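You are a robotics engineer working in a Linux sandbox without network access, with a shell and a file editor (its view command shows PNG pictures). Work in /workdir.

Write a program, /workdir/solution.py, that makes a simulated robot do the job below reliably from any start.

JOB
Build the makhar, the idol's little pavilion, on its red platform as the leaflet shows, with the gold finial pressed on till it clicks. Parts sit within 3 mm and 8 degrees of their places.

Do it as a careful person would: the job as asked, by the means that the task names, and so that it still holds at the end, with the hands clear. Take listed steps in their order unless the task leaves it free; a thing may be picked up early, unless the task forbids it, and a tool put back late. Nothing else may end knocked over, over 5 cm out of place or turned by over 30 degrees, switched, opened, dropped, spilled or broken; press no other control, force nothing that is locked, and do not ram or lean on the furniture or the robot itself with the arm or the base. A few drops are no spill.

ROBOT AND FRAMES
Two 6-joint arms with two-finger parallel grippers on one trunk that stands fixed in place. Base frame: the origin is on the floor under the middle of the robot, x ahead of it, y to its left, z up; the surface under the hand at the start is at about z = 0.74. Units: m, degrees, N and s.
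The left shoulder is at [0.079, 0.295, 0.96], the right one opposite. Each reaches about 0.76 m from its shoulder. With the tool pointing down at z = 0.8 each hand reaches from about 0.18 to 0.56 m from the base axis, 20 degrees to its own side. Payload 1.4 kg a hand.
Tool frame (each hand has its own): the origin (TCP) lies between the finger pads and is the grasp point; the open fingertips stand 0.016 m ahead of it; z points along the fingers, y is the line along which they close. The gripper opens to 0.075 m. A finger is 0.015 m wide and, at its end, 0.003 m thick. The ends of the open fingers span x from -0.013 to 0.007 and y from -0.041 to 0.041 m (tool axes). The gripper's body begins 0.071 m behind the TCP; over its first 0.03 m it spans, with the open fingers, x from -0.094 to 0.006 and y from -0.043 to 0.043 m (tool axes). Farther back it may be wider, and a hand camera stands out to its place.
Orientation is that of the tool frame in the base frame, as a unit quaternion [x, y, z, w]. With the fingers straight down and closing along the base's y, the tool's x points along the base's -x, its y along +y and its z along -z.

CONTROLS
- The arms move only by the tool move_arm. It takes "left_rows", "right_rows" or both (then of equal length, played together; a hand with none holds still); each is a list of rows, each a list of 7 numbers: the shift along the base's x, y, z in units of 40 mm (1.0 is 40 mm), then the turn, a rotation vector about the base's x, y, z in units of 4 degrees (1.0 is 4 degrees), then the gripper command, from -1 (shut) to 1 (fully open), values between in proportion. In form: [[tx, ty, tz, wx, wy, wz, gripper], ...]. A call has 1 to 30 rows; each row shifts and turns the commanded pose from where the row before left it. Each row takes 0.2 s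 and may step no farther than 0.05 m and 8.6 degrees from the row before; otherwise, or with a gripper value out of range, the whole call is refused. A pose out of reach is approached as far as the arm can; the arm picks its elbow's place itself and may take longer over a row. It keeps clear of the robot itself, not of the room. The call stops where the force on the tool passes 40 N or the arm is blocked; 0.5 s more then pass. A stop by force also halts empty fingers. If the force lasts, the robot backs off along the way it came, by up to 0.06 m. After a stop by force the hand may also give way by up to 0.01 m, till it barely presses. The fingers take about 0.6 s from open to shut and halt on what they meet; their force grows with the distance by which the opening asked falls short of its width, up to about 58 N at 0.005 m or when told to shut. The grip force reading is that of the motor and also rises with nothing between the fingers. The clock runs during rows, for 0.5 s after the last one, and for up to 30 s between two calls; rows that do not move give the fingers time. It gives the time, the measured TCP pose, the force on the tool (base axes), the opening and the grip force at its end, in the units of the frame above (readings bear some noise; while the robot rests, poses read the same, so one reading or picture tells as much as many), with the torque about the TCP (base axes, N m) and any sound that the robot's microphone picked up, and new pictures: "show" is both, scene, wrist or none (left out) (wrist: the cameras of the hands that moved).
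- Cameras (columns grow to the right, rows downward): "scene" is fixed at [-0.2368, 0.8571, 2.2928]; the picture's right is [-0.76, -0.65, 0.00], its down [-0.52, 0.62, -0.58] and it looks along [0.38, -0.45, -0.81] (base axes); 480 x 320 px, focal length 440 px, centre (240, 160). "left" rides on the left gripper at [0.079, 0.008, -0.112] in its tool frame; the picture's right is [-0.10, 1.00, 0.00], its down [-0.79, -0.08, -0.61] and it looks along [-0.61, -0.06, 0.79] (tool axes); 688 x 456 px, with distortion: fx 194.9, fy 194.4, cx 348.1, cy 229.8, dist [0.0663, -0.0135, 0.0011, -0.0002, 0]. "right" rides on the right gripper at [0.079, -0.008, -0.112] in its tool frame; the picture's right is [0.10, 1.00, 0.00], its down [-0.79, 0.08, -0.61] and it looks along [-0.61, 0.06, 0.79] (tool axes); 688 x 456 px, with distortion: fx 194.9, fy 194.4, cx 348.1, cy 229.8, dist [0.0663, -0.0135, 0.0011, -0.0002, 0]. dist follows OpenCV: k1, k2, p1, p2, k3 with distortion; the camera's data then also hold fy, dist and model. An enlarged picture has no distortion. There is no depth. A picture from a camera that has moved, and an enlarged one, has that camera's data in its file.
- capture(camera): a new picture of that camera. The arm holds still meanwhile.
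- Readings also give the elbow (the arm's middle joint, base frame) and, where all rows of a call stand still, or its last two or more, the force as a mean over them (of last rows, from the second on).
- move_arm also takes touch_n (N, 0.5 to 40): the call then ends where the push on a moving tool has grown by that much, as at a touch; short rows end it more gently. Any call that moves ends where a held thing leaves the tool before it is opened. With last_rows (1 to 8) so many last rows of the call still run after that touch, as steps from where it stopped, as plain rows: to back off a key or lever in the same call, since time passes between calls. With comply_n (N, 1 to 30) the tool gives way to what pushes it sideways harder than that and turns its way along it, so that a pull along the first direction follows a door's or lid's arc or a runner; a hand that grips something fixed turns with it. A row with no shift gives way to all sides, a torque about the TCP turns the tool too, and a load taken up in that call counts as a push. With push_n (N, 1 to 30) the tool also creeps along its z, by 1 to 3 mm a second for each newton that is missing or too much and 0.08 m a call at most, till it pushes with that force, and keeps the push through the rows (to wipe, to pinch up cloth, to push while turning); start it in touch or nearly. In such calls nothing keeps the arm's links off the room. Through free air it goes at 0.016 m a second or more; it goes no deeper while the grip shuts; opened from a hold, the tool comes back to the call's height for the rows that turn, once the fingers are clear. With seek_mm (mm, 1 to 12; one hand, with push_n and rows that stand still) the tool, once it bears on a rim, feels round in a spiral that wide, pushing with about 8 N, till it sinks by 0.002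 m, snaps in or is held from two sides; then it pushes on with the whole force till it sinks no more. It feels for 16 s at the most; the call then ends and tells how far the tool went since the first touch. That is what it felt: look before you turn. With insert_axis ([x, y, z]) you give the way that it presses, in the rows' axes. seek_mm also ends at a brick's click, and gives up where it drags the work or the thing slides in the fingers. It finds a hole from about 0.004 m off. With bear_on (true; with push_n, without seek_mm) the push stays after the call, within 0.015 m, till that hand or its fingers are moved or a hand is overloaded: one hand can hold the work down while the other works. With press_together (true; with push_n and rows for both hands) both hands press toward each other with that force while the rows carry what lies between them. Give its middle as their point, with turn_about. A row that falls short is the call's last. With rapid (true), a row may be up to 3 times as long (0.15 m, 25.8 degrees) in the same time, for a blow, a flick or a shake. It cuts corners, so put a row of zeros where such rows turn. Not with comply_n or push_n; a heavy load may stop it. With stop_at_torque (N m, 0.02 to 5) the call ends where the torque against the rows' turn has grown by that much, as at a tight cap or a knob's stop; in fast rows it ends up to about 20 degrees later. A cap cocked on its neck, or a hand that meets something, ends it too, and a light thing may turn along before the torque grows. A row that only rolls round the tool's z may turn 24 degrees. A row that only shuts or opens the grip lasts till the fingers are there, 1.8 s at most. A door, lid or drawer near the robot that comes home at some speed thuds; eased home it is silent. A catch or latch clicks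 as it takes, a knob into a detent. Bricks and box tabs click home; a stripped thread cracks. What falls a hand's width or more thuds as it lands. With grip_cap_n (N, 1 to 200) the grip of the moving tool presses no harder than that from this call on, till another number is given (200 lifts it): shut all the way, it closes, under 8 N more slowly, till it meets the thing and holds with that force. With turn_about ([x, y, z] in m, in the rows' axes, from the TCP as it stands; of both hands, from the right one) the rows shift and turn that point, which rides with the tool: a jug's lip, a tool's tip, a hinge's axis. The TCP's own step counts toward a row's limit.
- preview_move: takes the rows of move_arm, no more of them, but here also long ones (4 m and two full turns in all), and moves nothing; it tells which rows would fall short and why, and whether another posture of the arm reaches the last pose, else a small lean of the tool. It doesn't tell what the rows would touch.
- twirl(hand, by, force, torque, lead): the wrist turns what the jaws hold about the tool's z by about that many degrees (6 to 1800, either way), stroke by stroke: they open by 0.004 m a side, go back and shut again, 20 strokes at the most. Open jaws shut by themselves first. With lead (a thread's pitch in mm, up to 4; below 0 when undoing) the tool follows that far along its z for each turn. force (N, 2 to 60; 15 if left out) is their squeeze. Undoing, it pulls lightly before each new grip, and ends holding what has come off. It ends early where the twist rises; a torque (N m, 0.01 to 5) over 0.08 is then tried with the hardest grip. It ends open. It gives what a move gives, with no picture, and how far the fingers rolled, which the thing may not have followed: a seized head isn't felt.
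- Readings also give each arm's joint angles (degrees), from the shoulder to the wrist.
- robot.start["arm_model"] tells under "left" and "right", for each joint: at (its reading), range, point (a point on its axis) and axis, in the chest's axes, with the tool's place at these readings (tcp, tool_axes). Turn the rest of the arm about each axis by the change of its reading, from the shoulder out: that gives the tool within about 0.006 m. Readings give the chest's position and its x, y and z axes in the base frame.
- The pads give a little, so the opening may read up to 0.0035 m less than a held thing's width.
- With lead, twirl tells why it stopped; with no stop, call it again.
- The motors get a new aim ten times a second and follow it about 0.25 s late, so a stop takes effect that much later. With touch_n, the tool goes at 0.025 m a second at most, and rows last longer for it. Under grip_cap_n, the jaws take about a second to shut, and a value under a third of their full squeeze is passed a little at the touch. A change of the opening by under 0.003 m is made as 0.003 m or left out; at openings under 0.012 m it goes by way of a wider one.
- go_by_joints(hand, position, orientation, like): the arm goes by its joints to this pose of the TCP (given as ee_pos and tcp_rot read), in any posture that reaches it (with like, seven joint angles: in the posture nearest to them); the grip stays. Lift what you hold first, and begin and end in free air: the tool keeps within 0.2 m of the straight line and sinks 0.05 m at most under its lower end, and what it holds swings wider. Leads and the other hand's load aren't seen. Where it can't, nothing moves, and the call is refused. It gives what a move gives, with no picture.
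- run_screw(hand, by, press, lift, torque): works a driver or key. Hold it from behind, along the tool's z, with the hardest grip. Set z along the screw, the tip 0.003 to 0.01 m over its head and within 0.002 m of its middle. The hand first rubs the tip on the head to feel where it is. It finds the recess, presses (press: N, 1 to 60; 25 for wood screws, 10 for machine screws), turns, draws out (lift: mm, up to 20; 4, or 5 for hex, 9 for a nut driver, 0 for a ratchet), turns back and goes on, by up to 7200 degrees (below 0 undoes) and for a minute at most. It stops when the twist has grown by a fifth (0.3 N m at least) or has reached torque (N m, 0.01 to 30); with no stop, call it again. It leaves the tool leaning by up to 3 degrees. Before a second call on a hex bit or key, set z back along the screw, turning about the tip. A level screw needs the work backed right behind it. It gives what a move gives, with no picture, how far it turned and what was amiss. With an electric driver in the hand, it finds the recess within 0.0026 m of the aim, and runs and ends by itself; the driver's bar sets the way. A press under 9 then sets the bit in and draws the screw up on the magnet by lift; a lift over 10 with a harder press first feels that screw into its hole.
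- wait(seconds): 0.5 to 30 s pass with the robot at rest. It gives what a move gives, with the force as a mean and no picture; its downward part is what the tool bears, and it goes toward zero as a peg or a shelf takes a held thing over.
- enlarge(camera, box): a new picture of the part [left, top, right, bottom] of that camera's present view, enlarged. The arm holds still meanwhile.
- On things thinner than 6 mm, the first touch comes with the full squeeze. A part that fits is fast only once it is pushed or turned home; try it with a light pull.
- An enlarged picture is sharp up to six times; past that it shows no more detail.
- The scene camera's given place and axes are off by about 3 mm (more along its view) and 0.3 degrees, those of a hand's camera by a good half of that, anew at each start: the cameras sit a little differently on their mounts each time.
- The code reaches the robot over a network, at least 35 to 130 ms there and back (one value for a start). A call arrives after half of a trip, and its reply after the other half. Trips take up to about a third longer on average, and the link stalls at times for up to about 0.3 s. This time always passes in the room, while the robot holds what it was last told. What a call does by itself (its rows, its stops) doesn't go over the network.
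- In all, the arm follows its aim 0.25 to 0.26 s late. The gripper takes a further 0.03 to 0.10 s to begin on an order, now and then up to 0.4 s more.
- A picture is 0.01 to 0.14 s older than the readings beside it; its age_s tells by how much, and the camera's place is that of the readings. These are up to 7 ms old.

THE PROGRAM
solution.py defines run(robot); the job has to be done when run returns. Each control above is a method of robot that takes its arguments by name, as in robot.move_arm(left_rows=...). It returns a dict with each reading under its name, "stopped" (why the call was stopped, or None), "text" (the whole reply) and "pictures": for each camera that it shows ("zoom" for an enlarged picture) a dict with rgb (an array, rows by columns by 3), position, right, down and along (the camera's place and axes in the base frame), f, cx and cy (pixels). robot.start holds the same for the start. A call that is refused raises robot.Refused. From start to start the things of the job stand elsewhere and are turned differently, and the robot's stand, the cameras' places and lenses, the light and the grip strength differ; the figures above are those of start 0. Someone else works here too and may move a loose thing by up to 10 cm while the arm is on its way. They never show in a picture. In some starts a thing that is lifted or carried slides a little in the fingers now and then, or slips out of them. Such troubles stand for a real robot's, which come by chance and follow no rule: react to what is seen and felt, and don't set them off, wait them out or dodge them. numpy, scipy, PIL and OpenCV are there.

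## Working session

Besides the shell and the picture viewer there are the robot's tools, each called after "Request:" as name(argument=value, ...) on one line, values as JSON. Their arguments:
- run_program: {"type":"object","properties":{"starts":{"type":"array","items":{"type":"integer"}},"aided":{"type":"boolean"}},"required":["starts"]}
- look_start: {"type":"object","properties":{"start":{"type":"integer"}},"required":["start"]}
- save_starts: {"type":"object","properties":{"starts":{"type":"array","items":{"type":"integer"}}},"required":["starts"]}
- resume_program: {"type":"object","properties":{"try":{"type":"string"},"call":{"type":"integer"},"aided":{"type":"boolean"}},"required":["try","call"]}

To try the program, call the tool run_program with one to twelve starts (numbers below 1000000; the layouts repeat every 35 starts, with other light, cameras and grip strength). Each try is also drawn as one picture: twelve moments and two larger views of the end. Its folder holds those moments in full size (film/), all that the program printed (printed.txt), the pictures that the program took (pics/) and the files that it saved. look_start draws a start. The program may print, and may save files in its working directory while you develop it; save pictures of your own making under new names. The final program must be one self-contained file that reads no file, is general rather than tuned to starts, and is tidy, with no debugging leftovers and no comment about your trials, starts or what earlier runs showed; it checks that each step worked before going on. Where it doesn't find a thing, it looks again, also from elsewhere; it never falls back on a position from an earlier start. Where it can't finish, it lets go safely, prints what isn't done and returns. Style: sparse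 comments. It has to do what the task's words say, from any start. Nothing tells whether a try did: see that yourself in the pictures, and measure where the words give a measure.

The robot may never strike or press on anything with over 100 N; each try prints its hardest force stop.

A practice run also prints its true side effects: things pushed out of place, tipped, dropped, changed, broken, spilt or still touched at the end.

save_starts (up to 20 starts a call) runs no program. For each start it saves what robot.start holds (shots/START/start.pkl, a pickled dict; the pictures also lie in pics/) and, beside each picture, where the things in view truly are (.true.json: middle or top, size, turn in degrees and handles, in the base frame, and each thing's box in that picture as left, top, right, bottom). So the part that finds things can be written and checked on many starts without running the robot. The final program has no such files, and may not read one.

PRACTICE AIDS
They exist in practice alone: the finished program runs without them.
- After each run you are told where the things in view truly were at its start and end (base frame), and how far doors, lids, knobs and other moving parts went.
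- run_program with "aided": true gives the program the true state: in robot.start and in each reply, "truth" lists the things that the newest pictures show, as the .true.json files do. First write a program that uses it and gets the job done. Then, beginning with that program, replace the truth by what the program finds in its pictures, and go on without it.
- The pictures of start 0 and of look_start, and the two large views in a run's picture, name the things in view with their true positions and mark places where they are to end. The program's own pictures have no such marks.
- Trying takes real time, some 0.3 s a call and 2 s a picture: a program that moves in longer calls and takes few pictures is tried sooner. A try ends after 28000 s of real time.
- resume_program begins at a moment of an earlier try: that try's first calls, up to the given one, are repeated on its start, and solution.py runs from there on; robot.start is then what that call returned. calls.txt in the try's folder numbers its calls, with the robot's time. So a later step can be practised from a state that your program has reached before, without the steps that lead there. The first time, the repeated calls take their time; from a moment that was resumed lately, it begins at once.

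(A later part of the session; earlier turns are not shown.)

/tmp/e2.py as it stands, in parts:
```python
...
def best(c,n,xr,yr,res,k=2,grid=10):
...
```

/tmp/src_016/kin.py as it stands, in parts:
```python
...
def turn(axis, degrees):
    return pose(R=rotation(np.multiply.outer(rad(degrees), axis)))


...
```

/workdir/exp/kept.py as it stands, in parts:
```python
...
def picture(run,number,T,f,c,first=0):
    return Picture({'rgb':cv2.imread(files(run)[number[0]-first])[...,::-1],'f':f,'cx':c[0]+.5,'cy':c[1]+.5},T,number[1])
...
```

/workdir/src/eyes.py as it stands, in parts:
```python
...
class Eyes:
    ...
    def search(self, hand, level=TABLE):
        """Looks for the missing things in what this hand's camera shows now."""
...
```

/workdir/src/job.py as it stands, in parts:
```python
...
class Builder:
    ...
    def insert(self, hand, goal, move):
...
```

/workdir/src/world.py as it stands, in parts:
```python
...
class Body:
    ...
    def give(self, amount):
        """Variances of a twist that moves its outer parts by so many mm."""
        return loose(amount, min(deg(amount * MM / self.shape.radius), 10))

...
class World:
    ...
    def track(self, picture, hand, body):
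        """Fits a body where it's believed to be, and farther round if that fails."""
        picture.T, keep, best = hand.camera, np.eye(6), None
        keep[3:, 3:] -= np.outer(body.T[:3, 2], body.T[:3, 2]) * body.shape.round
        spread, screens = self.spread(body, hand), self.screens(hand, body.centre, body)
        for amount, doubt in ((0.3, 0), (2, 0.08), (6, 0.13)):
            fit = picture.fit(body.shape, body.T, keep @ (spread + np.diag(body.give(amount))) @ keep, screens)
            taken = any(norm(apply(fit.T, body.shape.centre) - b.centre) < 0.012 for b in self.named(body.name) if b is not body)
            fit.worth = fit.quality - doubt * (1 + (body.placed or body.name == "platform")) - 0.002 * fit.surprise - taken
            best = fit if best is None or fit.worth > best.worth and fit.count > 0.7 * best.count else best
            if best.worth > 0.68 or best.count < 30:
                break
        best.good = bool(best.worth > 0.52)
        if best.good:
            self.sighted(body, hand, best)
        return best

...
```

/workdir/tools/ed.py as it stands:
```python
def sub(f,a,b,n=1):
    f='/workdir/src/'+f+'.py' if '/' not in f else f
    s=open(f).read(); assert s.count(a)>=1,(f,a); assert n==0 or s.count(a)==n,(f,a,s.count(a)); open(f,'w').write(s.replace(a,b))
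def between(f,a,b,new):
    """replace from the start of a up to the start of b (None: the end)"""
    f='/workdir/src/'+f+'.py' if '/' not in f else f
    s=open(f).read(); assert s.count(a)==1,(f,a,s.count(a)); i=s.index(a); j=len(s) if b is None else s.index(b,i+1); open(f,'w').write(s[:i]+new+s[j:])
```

View /tmp/a.png

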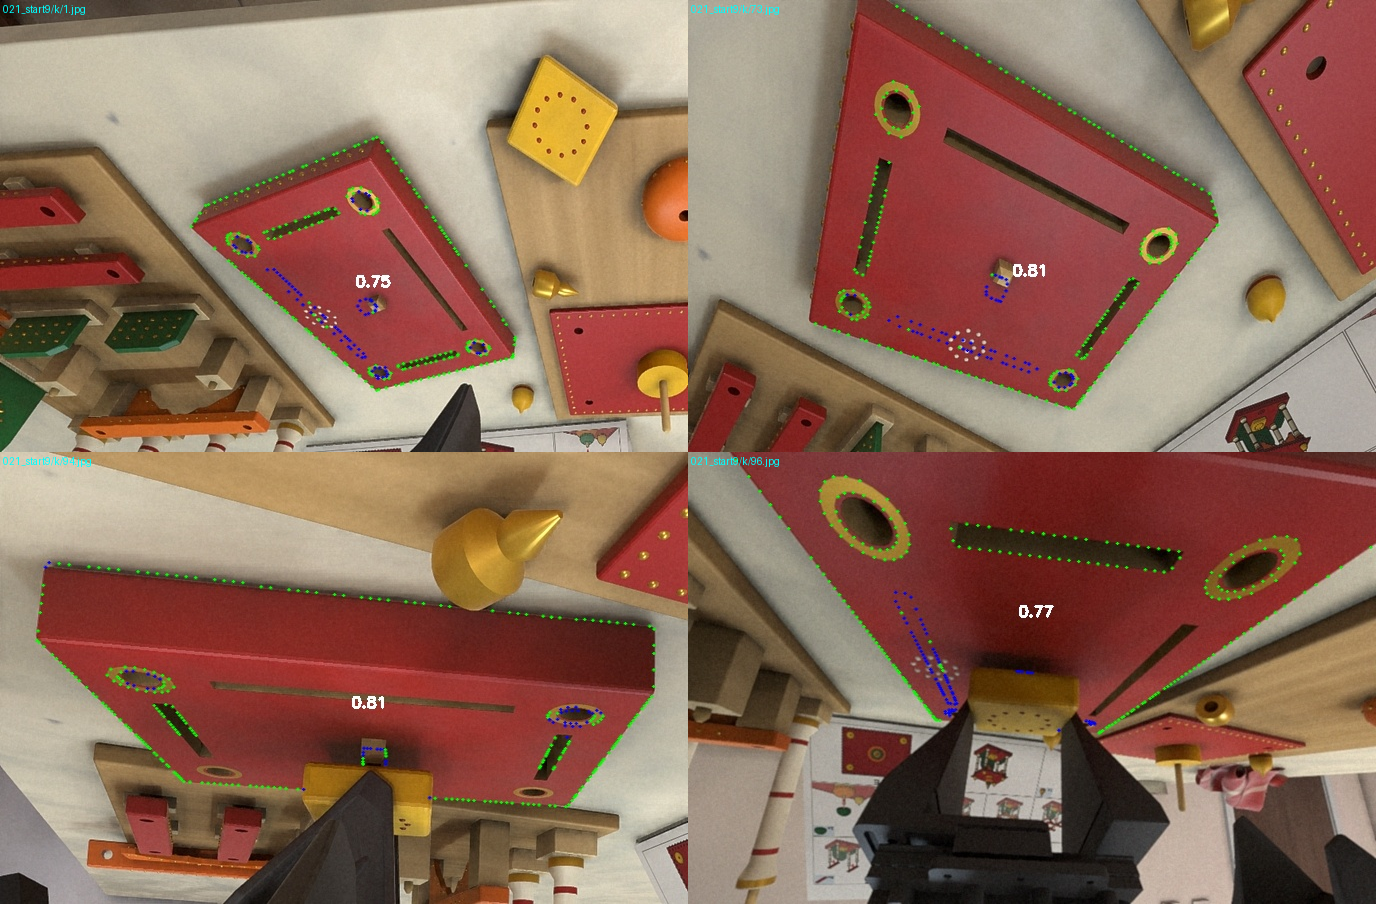

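```bash
cd /workdir; python - <<'E'
import sys; sys.path.insert(0,'tools')
from ed import *
sub('world','''        best.good = bool(best.worth > 0.52)
''','''        if body.name == "platform" and body.hits < 6:
            turned = picture.fit(body.shape, best.T @ turn(UP, 180), spread + np.diag(body.give(0.3)), screens)
            if turned.quality > best.quality + 0.03:
                body.local, turned.worth, best = body.local @ turn(UP, 180), best.worth + turned.quality - best.quality, turned
        best.good = bool(best.worth > 0.52)
''')
E
cat > tools/ins.py <<'E'
import sys,re,glob,numpy as np,collections
np.set_printoptions(precision=1,suppress=True,linewidth=170)
def vec(l,k=0): return np.array(re.findall(r'\[(.*?)\]',l)[k].replace(',',' ').split(),float)
rows=[]
for d in sorted(sum((glob.glob(f'/workdir/runs/{a}_*') for a in sys.argv[1].split(',')),[])):
    for l in open(d+'/out.txt'):
        w=l.split()
        if len(w)<2: continue
        if w[1]=='INSERT': cur=dict(run=d.split('/')[-1],n=w[0],name=w[2],hand='L' if ' left ' in l else 'R',lean=re.search(r'lean (\d+)',l)[1],tries=[],seated=None); rows.append(cur)
        if w[1]=='HOVER': cur['tries'].append([vec(l),None,1])
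        if w[1]=='ENTRY': cur['tries'][-1][1]=vec(l)
        if w[1]=='BLOCKED': cur['tries'][-1][2]=0
        if w[1]=='SEATED': cur['seated']=vec(l)
by=collections.defaultdict(list)
for r in rows: by[r['name']].append(r)
for n,rs in by.items():
    S=np.array([r['seated'] for r in rs if r['seated'] is not None])
    print(n,dict(sorted(collections.Counter(len(r['tries']) for r in rs).items())),'seated mean',S.mean(0),'sd',S.std(0))
for r in rows:
    if r['name'] in sys.argv[2:] and len(r['tries'])>1:
        print(r['run'][4:],r['n'],r['name'],r['hand'],r['lean'],' '.join('%s>%s'%(t[0][:2],t[1][:3]) for t in r['tries']).replace('  ',' '),'S',r['seated'])
E
python tools/ins.py 020,021 pillar railing
```

```text
seat {1: 20, 2: 1, 6: 8} seated mean [-0.   0.2 -0.1  0.1  0.1  0. ] sd [0.4 0.4 0.4 0.2 0.2 0.1]
back {1: 18, 2: 3} seated mean [-0.5 -0.4 -0.3 -0.1  0.1  0. ] sd [0.8 0.8 0.5 0.2 0.2 0.1]
railing {1: 33, 2: 3, 3: 1, 4: 1} seated mean [-0.2  0.1 -0.3  0.   0.   0. ] sd [0.7 0.6 0.4 0.2 0.2 0.1]
pillar {1: 65, 2: 4, 3: 2, 4: 3, 5: 1, 6: 1} seated mean [-0.4 -0.4 -0.2 -0.1  0.1 -0. ] sd [1.7 1.1 0.5 0.3 0.4 0.1]
beam {1: 38} seated mean [-0.2 -0.1 -0.1  0.   0.   0. ] sd [0.9 0.6 0.4 0.1 0.2 0.1]
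arch {0: 1, 1: 35} seated mean [-0.  -0.  -0.2  0.  -0.  -0. ] sd [0.7 0.7 0.4 0.2 0.2 0.1]
roof {1: 17} seated mean [-0.1  0.1 -0.1 -0.   0.  -0. ] sd [1.  0.6 0.3 0.1 0.2 0.1]
corner {1: 64} seated mean [-0.  -0.1 -0.1 -0.  -0.1 -0. ] sd [0.8 0.7 0.5 0.2 0.2 0.1]
orange {1: 16} seated mean [ 0.3  0.1  0.1 -0.  -0.1 -0. ] sd [0.7 0.4 0.5 0.1 0.2 0.1]
green {1: 16} seated mean [ 0.2 -0.2  0.  -0.   0.   0. ] sd [0.5 0.4 0.3 0.1 0.2 0.1]
finial {1: 15} seated mean [-0.  -0.3  0.8 -0.1 -0.2 -0. ] sd [0.6 0.5 0.3 0.2 0.2 0.2]
start0 393 pillar R 62 [ 0.6 -0.2]>[-0.4 2.7 -3.1] [-0.7 0.1]>[-1.8 -2.4 -4.7] S [-2.5 -3.3 -0.  -0.6  0.5 -0. ]
start19 402 pillar R 60 [0.7 0.9]>[ 2.3 2.4 -2.6] [-0.1 -1.1]>[ 2.3 1.6 -2.5] [-0.3 -0.4]>[ 1.8 1.9 -2.2] [ 0. -0.1]>[ 0. -1. -4.6] S [ 0.2 -0.9  0.  -0.2  0.  -0.1]
start31 232 railing R 8 [-0.5 -0.8]>[-0.8 -0.8 -1.6] [0.8 0.1]>[-0.8 0.1 -5.3] S [-0.4  0.8 -0.9  0.3  0.1 -0.2]
start0 201 railing L 52 [-0.1 0.8]>[ 1.6 -3. -1.4] [-0.1 -0.5]>[ 0.8 -2.9 -2.6] [-0.3 -0.1]>[ 0.5 -3.2 -2.8] [0.1 0.7]>[ 0.3 0.2 -5.9] S [ 0.4  0.5 -0.1  0.  -0.1  0.3]
start36 183 railing R 23 [-0.7 0.1]>[ 1.4 0.1 -1.1] [-0.2 -0.9]>[ 1.2 0.4 -1.2] [-0.1 -0.4]>[-2.6 -1.4 -8. ] S [-1.3 -0.7 -0.6 -0.   0.  -0. ]
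start36 306 pillar R 62 [0.1 0.1]>[ 1.1 0.8 -2.6] [-0.4 0.4]>[-3. -2.5 -4. ] [ 0. -0.7]>[-2.9 -1.8 -5.4] S [-2.5 -1.4  0.8 -0.1  0.7 -0. ]
start36 440 pillar R 61 [-0.9 0.5]>[ 2.3 -0. -1.6] [-0.7 0.3]>[ 3.9 -0.1 -1.5] [0.3 0.6]>[ -2.8 -2.5 -10. ] S [-1.7 -0.9  0.3 -0.2  0.4 -0.1]
start41 368 pillar R 60 [0.9 0.6]>[ 2.3 1.5 -2.7] [ 0.8 -0.4]>[ 0.8 1. -3.1] [-0.3 -0. ]>[ 2.2 1.7 -3.1] [0.6 0.6]>[-0.1 1.3 -3.3] [-0.3 0. ]>[ -7.2 -2.2 -12.1] S [-3.8 -1.8 -0.9 -0.2  0.6 -0.1]
start41 451 pillar R 61 [-0.5 0.1]>[ 1.  3.4 -2.4] [-0.6 -1.1]>[-0.8 -0.2 -5.3] S [ 0.6  0.2 -0.   0.3 -0.2  0.2]
start45 178 railing R 30 [ 0.3 -0.7]>[ 1.8 0.6 -1.4] [0.7 0.6]>[ -2.  -0.5 -10.6] S [-1.4 -0.7 -0.9 -0.1  0.4 -0.2]
start45 364 pillar R 61 [0. 0.4]>[ 2.3 0.8 -3. ] [-0.2 0. ]>[ 1.1 0.2 -3.1] [0.1 0.1]>[ 1.3 1. -3.1] [-0.4 0.6]>[ 2.4 1. -3.3] [1. 0.6]>[ 1.7 0.7 -3.2] [-0.  0.1]>[ 0.6 -0. -4.6] S [ 0.3  0.1 -0.4 -0.1 -0.1 -0. ]
start50 151 railing L 45 [-0.1 0.2]>[ 2.9 -0.8 -0.8] [-0.2 0.3]>[ -0.9  3.8 -10.1] S [ 0.1  1.8  0.4  0.5 -0.2  0.3]
start50 403 pillar R 61 [-0.7 -0.1]>[ 3.2 0.8 -1.6] [-0.6 0.4]>[-0.1 -0.3 -6. ] S [ 0.2  0.  -0.   0.  -0.1 -0. ]
start51 452 pillar R 60 [0.5 0.4]>[ 1.1 2.9 -2.4] [-0.6 -0.5]>[-0.2 0.7 -3.3] [-0.7 0.2]>[-0.1 1.1 -2.7] [0.4 0.7]>[-1.7 -1.3 -6.9] S [-0.4  0.1 -0.1  0.  -0.1  0.2]
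start55 568 pillar R 61 [-0.6 -0. ]>[ 0.8 1.7 -1.8] [-0.3 0.6]>[ 0.8 1.3 -2.1] [-0.5 0.8]>[ 1.8 1.7 -1.7] [-0.6 0.1]>[-0.1 -0.2 -7.1] S [ 0.   0.   0.4  0.2 -0.2  0. ]
start8 350 pillar R 60 [ 0.9 -0.2]>[ 1.3 1.9 -2.9] [0.4 1. ]>[ -9.4 -6.2 -16.9] S [-9.4 -6.2 -0.1 -1.4  2.1  0.1]
```

```bash
cd /workdir; wc -l src/*.py; ls tools exp; ls runs | tail -30
```

```text
   194 src/arms.py
   326 src/eyes.py
   429 src/job.py
   104 src/kin.py
   195 src/plans.py
   298 src/reach.py
   292 src/shapes.py
   250 src/sight.py
   290 src/world.py
  2378 total
exp:
__pycache__
cp.py
devrun.py
draw.py
fit1.py
fit2.py
fit3.py
fit4.py
fit5.py
fitjaw.py
fitshape.py
kept.py
lay0.pkl
lay10.pkl
lay12.pkl
lay15.pkl
lay19.pkl
lay20.pkl
lay25.pkl
lay31.pkl
lay32.pkl
lay5.pkl
lay6.pkl
lay9.pkl
m1.py
m2.py
m3.py
old
plan_off.py
pnp.py
probe.py
rect.py
replay.py
replay1.py
replay2.py
servo1.py
servo2.py
servo3.py
servo4.py
sheet.py
sim2.py
simple.py
sol_dev.py
survey_off.py
tourlib.py
tow_off.py

tools:
ed.py
ev.sh
ins.py
log.sh
mont.py
show.py
show2.py
sum.py
top0.py
018_start0
018_start2
018_start3
018_start31
018_start5
018_start8
019_start0
019_start3
020_start0
020_start12
020_start15
020_start19
020_start2
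020_start31
020_start32
020_start5
020_start8
020_start9
021_start0
021_start2
021_start36
021_start39
021_start41
021_start45
021_start46
021_start50
021_start51
021_start55
021_start8
021_start9
```

```bash
cd /workdir; cat src/job.py
```

```text
from plans import *


def drawn_back(T, distance=FAR):
    return shifted(T, -distance * T[:3, 2])


def aligned(shape, T, like):
    """The pose T, turned by the symmetry that brings it nearest to `like`."""
    if shape.round:
        x = like[:3, 0] @ T[:3, :3]
        return T @ pose(yaw=np.arctan2(x[1], x[0]))
    turned = T @ symmetries(shape)
    return turned[(turned[:, :3, :3] * like[:3, :3]).sum((1, 2)).argmax()]


def offset(shape, T, wanted):
    """How far a pose is from the wanted one, in mm and degrees."""
    d = difference(wanted, wanted[:3, 3], aligned(shape, T, wanted))
    return np.array([norm(d[:3]) / MM, deg(norm(d[3:]))])


class Builder:
    def __init__(self, robot):
        self.world = World()
        self.arms = Arms(robot, self.world)
        self.eyes, self.planner = Eyes(self.arms), Planner(self.world)
        self.hands = list(self.world.hands.values())
        self.goals = [Goal(name, at, *rest) for name, places, *rest in STEPS for at in places]

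    @property
    def platform(self):
        for body in self.world.named("platform"):
            return body
        raise Trouble("the platform wasn't found")

    @property
    def clicked(self):
        """Whether the catch was heard to take, and not to let go since."""
        return any(sound in self.arms.heard.split("pop")[-1] for sound in ("snap", "click"))

    def goals_for(self, name):
        return [goal for goal in self.goals if goal.name == name]

    def guides(self, goal):
        """The bodies that a part goes on to, and where it meets them in the platform's frame."""
        if goal.local[2, 3] < 0.1:
            return [(self.platform, np.zeros(3))]
        if goal.local[2, 3] > 0.22:
            return [(g.part, g.local[:3, 3]) for g in self.goals_for("roof")]
        return [(g.part, g.local[:3, 3]) for g in self.goals_for("pillar")
                if (abs(apply(inv(goal.local), g.local[:3, 3])) < SHAPES[goal.name].hi)[:2].all()]

    def seat(self, goal):
        """Where a part belongs, given how its pins really stand."""
        T, height = self.platform.T, goal.local[2, 3] + goal.depth
        lean = [apply(body.T, (height - foot[2]) * UP) - apply(T, [*foot[:2], height]) for body, foot in self.guides(goal)]
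        return shifted(T @ goal.local, np.mean(lean, 0) * [1, 1, 0])

    def sits(self, part, goal):
        return not part.misses and (offset(part.shape, part.T, self.seat(goal)) < (3 + goal.proud / MM, 7)).all()

    def pick(self, part, move):
        hand, arms, world = self.world.hands[move.hand], self.arms, self.world
        grasp, giver = inv(move.T) @ move.tool, part.parent if part.parent in self.hands else None

        def target():
            return aligned(part.shape, part.T, move.T) @ grasp

        note("PICK", part.name, hand.name, move.site.kind, move.tool[:3, 3], "lean %.0f" % deg(np.arccos(-move.tool[2, 2])), "grasp", grasp[:3, 3] / MM, grasp[:3, 2])  # dev
        hand.jaw = move.opening
        arms.go(hand, drawn_back(target()), target())
        try:
            for distance in (0.018, 0):
                if self.eyes.look(hand, part) is False and not giver:
                    raise Trouble(f"the {part.name} isn't where it was")
                if part.parent is None:
                    world.rest(part)
                if not giver and (offset(part.shape, part.T, move.T) > (9, 15)).any():
                    raise Trouble(f"the {part.name} has moved")
                arms.step(hand, drawn_back(target(), distance))
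            arms.settle(hand, target(), (1.3, 1.5), tries=3)
            if arms.miss(hand, target()).max() > 0.004:
                raise Trouble(f"the fingers don't get round the {part.name}")
            arms.grip(hand, 0)
            note("WIDTH %.1f for %.1f" % (hand.width / MM, move.width / MM))  # dev
            if not -0.005 < hand.width - move.width < 0.003 or hand.width < 0.003:
                raise Trouble(f"the grip on the {part.name} failed")
        except Trouble:
            world.shake(part, 2)
            self.back_off(hand, move.opening)
            raise
        T = aligned(part.shape, part.T, move.T)
        world.clamp(part, hand, apply(T, move.contact), T[:3, :3] @ move.axis)
        if giver:
            giver.load = None
            self.back_off(giver, giver.width + 0.014)
        elif move.site.rise:
            arms.slide(hand, shifted(hand.T, move.site.rise * UP))
        world.shake(part, 0.7)
        self.eyes.look(hand, part)
        note("HELD", offset(part.shape, part.local, inv(grasp)), "width %.1f" % (hand.width / MM))  # dev

    def back_off(self, hand, opening):
        self.arms.grip(hand, min(opening, OPEN))
        self.arms.slide(hand, drawn_back(hand.T, self.arms.room_behind(hand)))

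    def let_go(self, hand, parent=None):
        self.arms.relax(hand)
        part, hand.load = hand.load, None
        self.world.attach(part, parent)
        self.world.loosen(part, loose(1.5, 3))
        self.back_off(hand, hand.width + 0.014)

    def lower(self, hand, tool_at, height, forces=(2.5,)):
        """Goes down from a height till the part bears. Returns how far that was above the pose `tool_at(0)`."""
        def above():
            return hand.T[2, 3] - tool_at(0)[2, 3]

        while height > 0:
            height = min(above(), height - 0.016 if height > 0.021 else 0.004 if height > 0.009 else -0.001)
            self.arms.step(hand, tool_at(height), touching=True)
            for force in forces:
                if above() > max(height + 0.004 * (height > 0), 0.0006 * force - MM):
                    self.arms.bear(hand, tool_at(above() - MM), force, 0.5)
            if above() > height + 0.005:
                break
        return above()

    def put_down(self, hand, move):
        part = hand.load

        def tool_at(height):
            return shifted(aligned(part.shape, move.T, move.tool @ part.local), height * UP) @ inv(part.local)

        note("DOWN", part.name, hand.name, move.T[:3, 3], move.T[:3, 2])  # dev
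        self.arms.go(hand, tool_at(move.site.rise), move.tool, drawn_back(move.tool))
        self.world.shake(part, 0.5)
        for body in (self.platform, part):
            self.eyes.look(hand, body)
        self.lower(hand, tool_at, move.site.rise)
        self.let_go(hand)
        self.eyes.look(hand, part)
        self.world.rest(part)

    def post_observer(self, hand, bodies, tools, unlike=()):
        """Brings the other hand's camera to where it can watch this hand work at some poses."""
        observer, now = self.world.other(hand), hand.T
        hand.T = tools[0]
        swept = self.arms.balls(hand, np.array([*tools, now])) + [0, 0, 0, 0.009]
        T = self.eyes.viewpoint(observer, bodies, 30, [hand.camera[:3, 3], *unlike], keep_off=swept)[1]
        hand.T = now
        note("OBSERVER", None if T is None else T[:3, 3])  # dev
        self.eyes.visit(observer, T)

    def watch(self, hand, bodies):
        for watcher in (hand, self.world.other(hand)):
            for body in bodies:
                self.eyes.look(watcher, body)
        if self.platform.doubtful:
            raise Trouble("the platform isn't where it was")

    def insert(self, hand, goal, move):
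        part, arms, world = hand.load, self.arms, self.world
        guides, tried = [body for body, _ in self.guides(goal)], []

        def tool_at(height):
            T = aligned(part.shape, self.seat(goal), move.tool @ part.local)
            return shifted(T, height * self.platform.T[:3, 2]) @ inv(part.local)

        note("INSERT", part.name, hand.name, goal.local[:3, 3], "lean %.0f" % deg(np.arccos(-move.tool[2, 2])), deg(joints(hand.root, move.tool)))  # dev
        tools = [tool_at(goal.depth + 0.005), tool_at(goal.depth + 0.04), tool_at(0), drawn_back(tool_at(0))]
        self.post_observer(hand, [part] + guides, tools)
        if self.eyes.look(world.other(hand), self.platform) is False:
            raise Trouble("the platform isn't where it was")
        arms.go(hand, tool_at(goal.depth + 0.018))
        for attempt in range(6):
            if attempt % 2 == 0:
                self.post_observer(hand, [part] + guides, tools, tried)
                tried.append(world.other(hand).camera[:3, 3])
            world.shake(part, 0.5)
            self.watch(hand, guides + [part])
            if norm(rotvec(tool_at(0)[:3, :3].T @ move.tool[:3, :3])) > rad(8):
                raise Trouble(f"the {part.name} has turned in the fingers")
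            try:
                if self.enter(hand, goal, guides, tool_at):
                    break
            except Trouble:
                arms.slide(hand, tool_at(goal.depth + 0.01), touching=True)
                raise
            arms.slide(hand, tool_at(goal.depth + 0.004), touching=True)
        else:
            raise Trouble(f"the {part.name} won't go in")
        note("SEATED", difference(hand.T, part.T[:3, 3], tool_at(0)) * np.repeat([-1000, -57.3], 3))  # dev
        self.let_go(hand, self.platform)
        self.verify(hand, part, goal)

    def enter(self, hand, goal, guides, tool_at):
        """Lines the held part up over its place and lets it down. Returns whether it went all the way."""
        part, arms = hand.load, self.arms
        ends = [way * 0.85 * part.shape.hi[0] * (not part.shape.round and part.name != "seat") * X for way in (-1, 1)]

        def above():
            return part.T[2, 3] - self.seat(goal)[2, 3]

        far = arms.miss(hand, tool_at(goal.depth + 0.004)).max() > 0.008
        arms.settle(hand, tool_at(goal.depth + 0.004), (goal.slack, 1.8), apply(part.local, ends))
        if far:
            self.watch(hand, guides[:2] + [part])
            arms.settle(hand, tool_at(goal.depth + 0.004), (goal.slack, 1.8), apply(part.local, ends))
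        note("HOVER", difference(hand.T, part.T[:3, 3], tool_at(goal.depth)) * np.repeat([-1000, -57.3], 3), "sd", np.sqrt(np.diag(self.world.spread(part, guides[0], part.T[:3, 3])))[:3] / MM)  # dev
        arms.heard = ""
        arms.step(hand, tool_at(goal.depth - 0.006), touching=True)
        for force in (2.5, 5) if len(guides) == 1 else (2.5,):
            if above() > goal.depth - 0.0045:
                arms.bear(hand, tool_at(above() - MM), force, 0.6)
        note("ENTRY", difference(hand.T, part.T[:3, 3], tool_at(goal.depth)) * np.repeat([-1000, -57.3], 3))  # dev
        if above() < goal.depth - 0.0045:
            self.lower(hand, tool_at, above(), (2.5, 5))
        if above() >= 0.003 + goal.proud: note("BLOCKED %.1f of %.1f" % (above() / MM, goal.depth / MM))  # dev
        return above() < 0.003 + goal.proud

    def verify(self, hand, part, goal):
        """Checks that a part that was let go sits in its place, if need be from more sides."""
        goal.part, part.placed = None, False
        self.watch(hand, [self.platform, part])
        for _ in range(2):
            if not self.sits(part, goal):
                self.world.shake(part, 1.5)
                watcher = self.eyes.approach(part, 25)
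                for body in dict.fromkeys([self.platform, *dict(self.guides(goal)), part]):
                    self.eyes.look(watcher, body)
        note("PLACED", part.name, offset(part.shape, part.local, goal.local), difference(goal.local, goal.local[:3, 3], aligned(part.shape, part.local, goal.local)) * np.repeat([1000, 57.3], 3), part.misses)  # dev
        if not self.sits(part, goal) and not (goal.proud and self.clicked):
            raise Trouble(f"the {part.name} doesn't sit right")
        goal.part, part.placed = part, True

    def take_hold(self, goal, pressing=False):
        move = self.planner.regrip(goal.part, pressing)
        if move is None:
            raise Trouble(f"the {goal.name} is out of reach")
        self.world.hands[move.hand].shunned.append(move.tool)
        self.pick(goal.part, move)
        return self.world.hands[move.hand]

    def tool_for(self, goal):
        return aligned(goal.part.shape, self.seat(goal), goal.part.T) @ inv(goal.part.local)

    def press(self, goal):
        """Takes a new hold of the finial and presses it down, harder and harder, till it clicks."""
        hand = self.take_hold(goal, pressing=True)
        self.checkpoint("press", hand)  # dev
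        try:
            for force in range(6, 34, 3):
                self.arms.bear(hand, self.tool_for(goal), force)
                if self.clicked or self.arms.miss(hand, self.tool_for(goal))[0] > 0.008:
                    break
            for force in (0.5 * force, 2):
                self.arms.bear(hand, self.tool_for(goal), force)
        finally:
            note("CLICK", self.clicked)  # dev
            self.let_go(hand, self.platform)
        self.verify(hand, goal.part, goal)

    def straighten(self, goal):
        """Stands a panel upright that leans in its slot."""
        self.world.loosen(goal.part, loose(0.3, [3, 0, 0]), goal.part.T)
        self.eyes.confirm(self.eyes.approach(goal.part, 50), [self.platform, goal.part])
        for _ in range(2):
            note("LEAN", offset(goal.part.shape, goal.part.T, self.seat(goal)))  # dev
            if offset(goal.part.shape, goal.part.T, self.seat(goal))[1] < 2.4:
                return
            hand = self.take_hold(goal)
            try:
                self.watch(hand, [self.platform, goal.part])
                self.arms.settle(hand, self.tool_for(goal), (0.7, 3), touching=True)
            finally:
                self.let_go(hand, self.platform)
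            self.verify(hand, goal.part, goal)

    def make_room(self):
        """Slides the bare platform a few centimetres by its peg, if a part couldn't be reached otherwise."""
        platform, arms = self.platform, self.arms
        leg = self.planner.towing(self.goals, platform)
        note("REHEARSE", [(g.name[:3], round(float(c), 1)) for g, c in self.planner.now.items() if c > 2], leg and leg[1].T[:3, 3] - platform.T[:3, 3])  # dev
        if leg is None:
            return
        hand = self.world.hands[leg[0].hand]
        try:
            self.pick(platform, leg[0])
            target = shifted(hand.T, (leg[1].T - platform.T)[:3, 3] * [1, 1, 0])
            for force in range(2, 10):
                way = (target - hand.T)[:3, 3] * [1, 1, 0]
                if way @ unit((leg[1].T - leg[0].T)[:3, 3]) > 0.002:
                    arms.bear(hand, target, force, way=unit(way))
        finally:
            if hand.load:
                self.let_go(hand)
            level = pose([*platform.T[:2, 3], TABLE], yaw=np.arctan2(platform.T[1, 0], platform.T[0, 0]))
            self.world.put(platform, level, loose([5, 5, 0.2], [0.1, 0.1, 4]))
        self.eyes.look(hand, platform)
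        self.eyes.look(self.eyes.approach(platform), platform)

    def checkpoint(self, *words):  # dev
        pass  # dev

    def advance(self, goal, patience):
        """Takes the next step towards filling a goal."""
        target = self.planner.target(goal, self.platform.T)
        hand = next((h for h in self.hands if h.load), None)
        if hand:
            part, move = hand.load, self.planner.from_hand(hand, target, patience)
        else:
            parts = [b for b in self.world.named(goal.name) if not b.placed and not b.misses]
            parts = [b for b in parts if self.platform in self.world.under(b.centre)] or parts
            plans = [(*self.planner.from_rest(part, target), part) for part in parts]
            _, move, part = min(plans, key=lambda plan: plan[0], default=(0, None, None))
            note("PLAN", goal.name, [round(float(p[0]), 1) for p in plans])  # dev
        if move is None:
            raise Trouble(f"no {goal.name} can be brought to its place")
        try:
            if not hand:
                self.pick(part, move)
            elif move.site.kind == "air":
                self.arms.go(hand, move.site.giver[1])
                self.pick(part, move)
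            elif move.site.kind == "table":
                self.put_down(hand, move)
            else:
                self.insert(hand, goal, move)
        except Trouble:
            self.world.hands[move.hand].shunned.append(move.tool)
            raise

    def recover(self, name):
        """Brings what is known up to date after a step has failed."""
        world = self.world
        for hand in filter(self.arms.dropped, self.hands):
            part, hand.load = hand.load, None
            fall = part.centre[2] - world.ground(part.centre, part) - 0.02
            world.put(part, shifted(part.T, -fall * UP), loose(5, 5))
            part.misses, part.views = 1, []
        for body in world.named("platform", name):
            if (body.misses or body.hits < 2) and not body.doubtful and not body.placed:
                self.eyes.look(self.eyes.approach(body), body)
        self.eyes.take_stock("platform", name)

    def attempt(self, name, action, *arguments):
        try:
            action(*arguments)
        except Trouble as trouble:
            note("TROUBLE", trouble)  # dev
            self.recover(name)

    def fill(self, goal):
        if goal.part is None: self.checkpoint(goal.name)  # dev
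        for hand in self.hands:
            hand.shunned = []
        for k in range(12):
            self.planner.ease = 0.003 * ramp(k, 1, 7)
            if goal.part is None:
                self.attempt(goal.name, self.advance, goal, 0.4 * k)
            elif goal.proud and not self.clicked:
                self.attempt(goal.name, self.press, goal)
            else:
                return
        raise Trouble(f"the {goal.name} " + ("didn't click" if goal.part else "couldn't be put in place"))

    def build(self):
        if not self.world.bodies: self.eyes.take_stock(*KIT)  # dev
        # final: self.eyes.take_stock(*KIT)
        order, racked = [step[0] for step in STEPS], [place[0] for place in RACK_PLACES]
        self.goals.sort(key=lambda g: (order.index(g.name), (self.platform.T @ g.local)[:2, 3] @ [-1, -0.3 if g.name in racked else 0.3]))
        if not self.goals[0].part: self.checkpoint("room"); self.attempt("platform", self.make_room)  # dev
        # final: self.attempt("platform", self.make_room)
        for name in order:
            if all(g.part for g in self.goals_for(name)) and name != "finial": continue  # dev
            for goal in self.goals_for(name):
                self.fill(goal)
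            for panel in self.goals_for("back panel") * (name in ("back panel", "pillar")):
                self.attempt(panel.name, self.straighten, panel)
                self.fill(panel)
        for goal in self.astray():
            if goal.name not in ("corner dome", "finial"):
                raise Trouble(f"the {goal.name} no longer sits right")
            self.recover(goal.name)
            self.fill(goal)
        self.fill(self.goals[-1])

    def astray(self):
        """Looks the finished pavilion over. Returns the goals whose parts are no longer in place."""
        doubted = self.goals
        for elevation in (30, 15, 40):
            if doubted:
                hand = self.eyes.approach(doubted[len(doubted) // 2].part, elevation, 0.27)
                self.eyes.look(hand, self.platform)
                for goal in doubted:
                    self.eyes.look(hand, goal.part)
                doubted = [goal for goal in doubted if not self.sits(goal.part, goal)]
                note("FINAL", [(g.name, g.part.misses, offset(g.part.shape, g.part.T, self.seat(g))) for g in doubted])  # dev
        for goal in doubted:
            goal.part.placed, goal.part = False, None
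        return doubted

    def leave(self):
        """Puts down what is still held and takes the hands away."""
        self.planner.ease = 0.003
        for hand in self.hands * 3:
            with suppress(Trouble):
                move = hand.load and not self.arms.dropped(hand) and self.planner.aside(hand)
                if move:
                    hand.shunned.append(move.tool)
                    self.put_down(hand, move)
        for hand in self.hands * 2:
            with suppress(Trouble):
                hand.load = None if self.arms.dropped(hand) else hand.load
                self.arms.park(hand)

    def run(self):
        try:
            self.build()
        except Trouble as trouble:
            print(f"Not finished: {trouble}. Not in place: {[goal.name for goal in self.goals if not goal.part]}")
        finally:
            self.leave()


def run(robot):
    Builder(robot).run()
```

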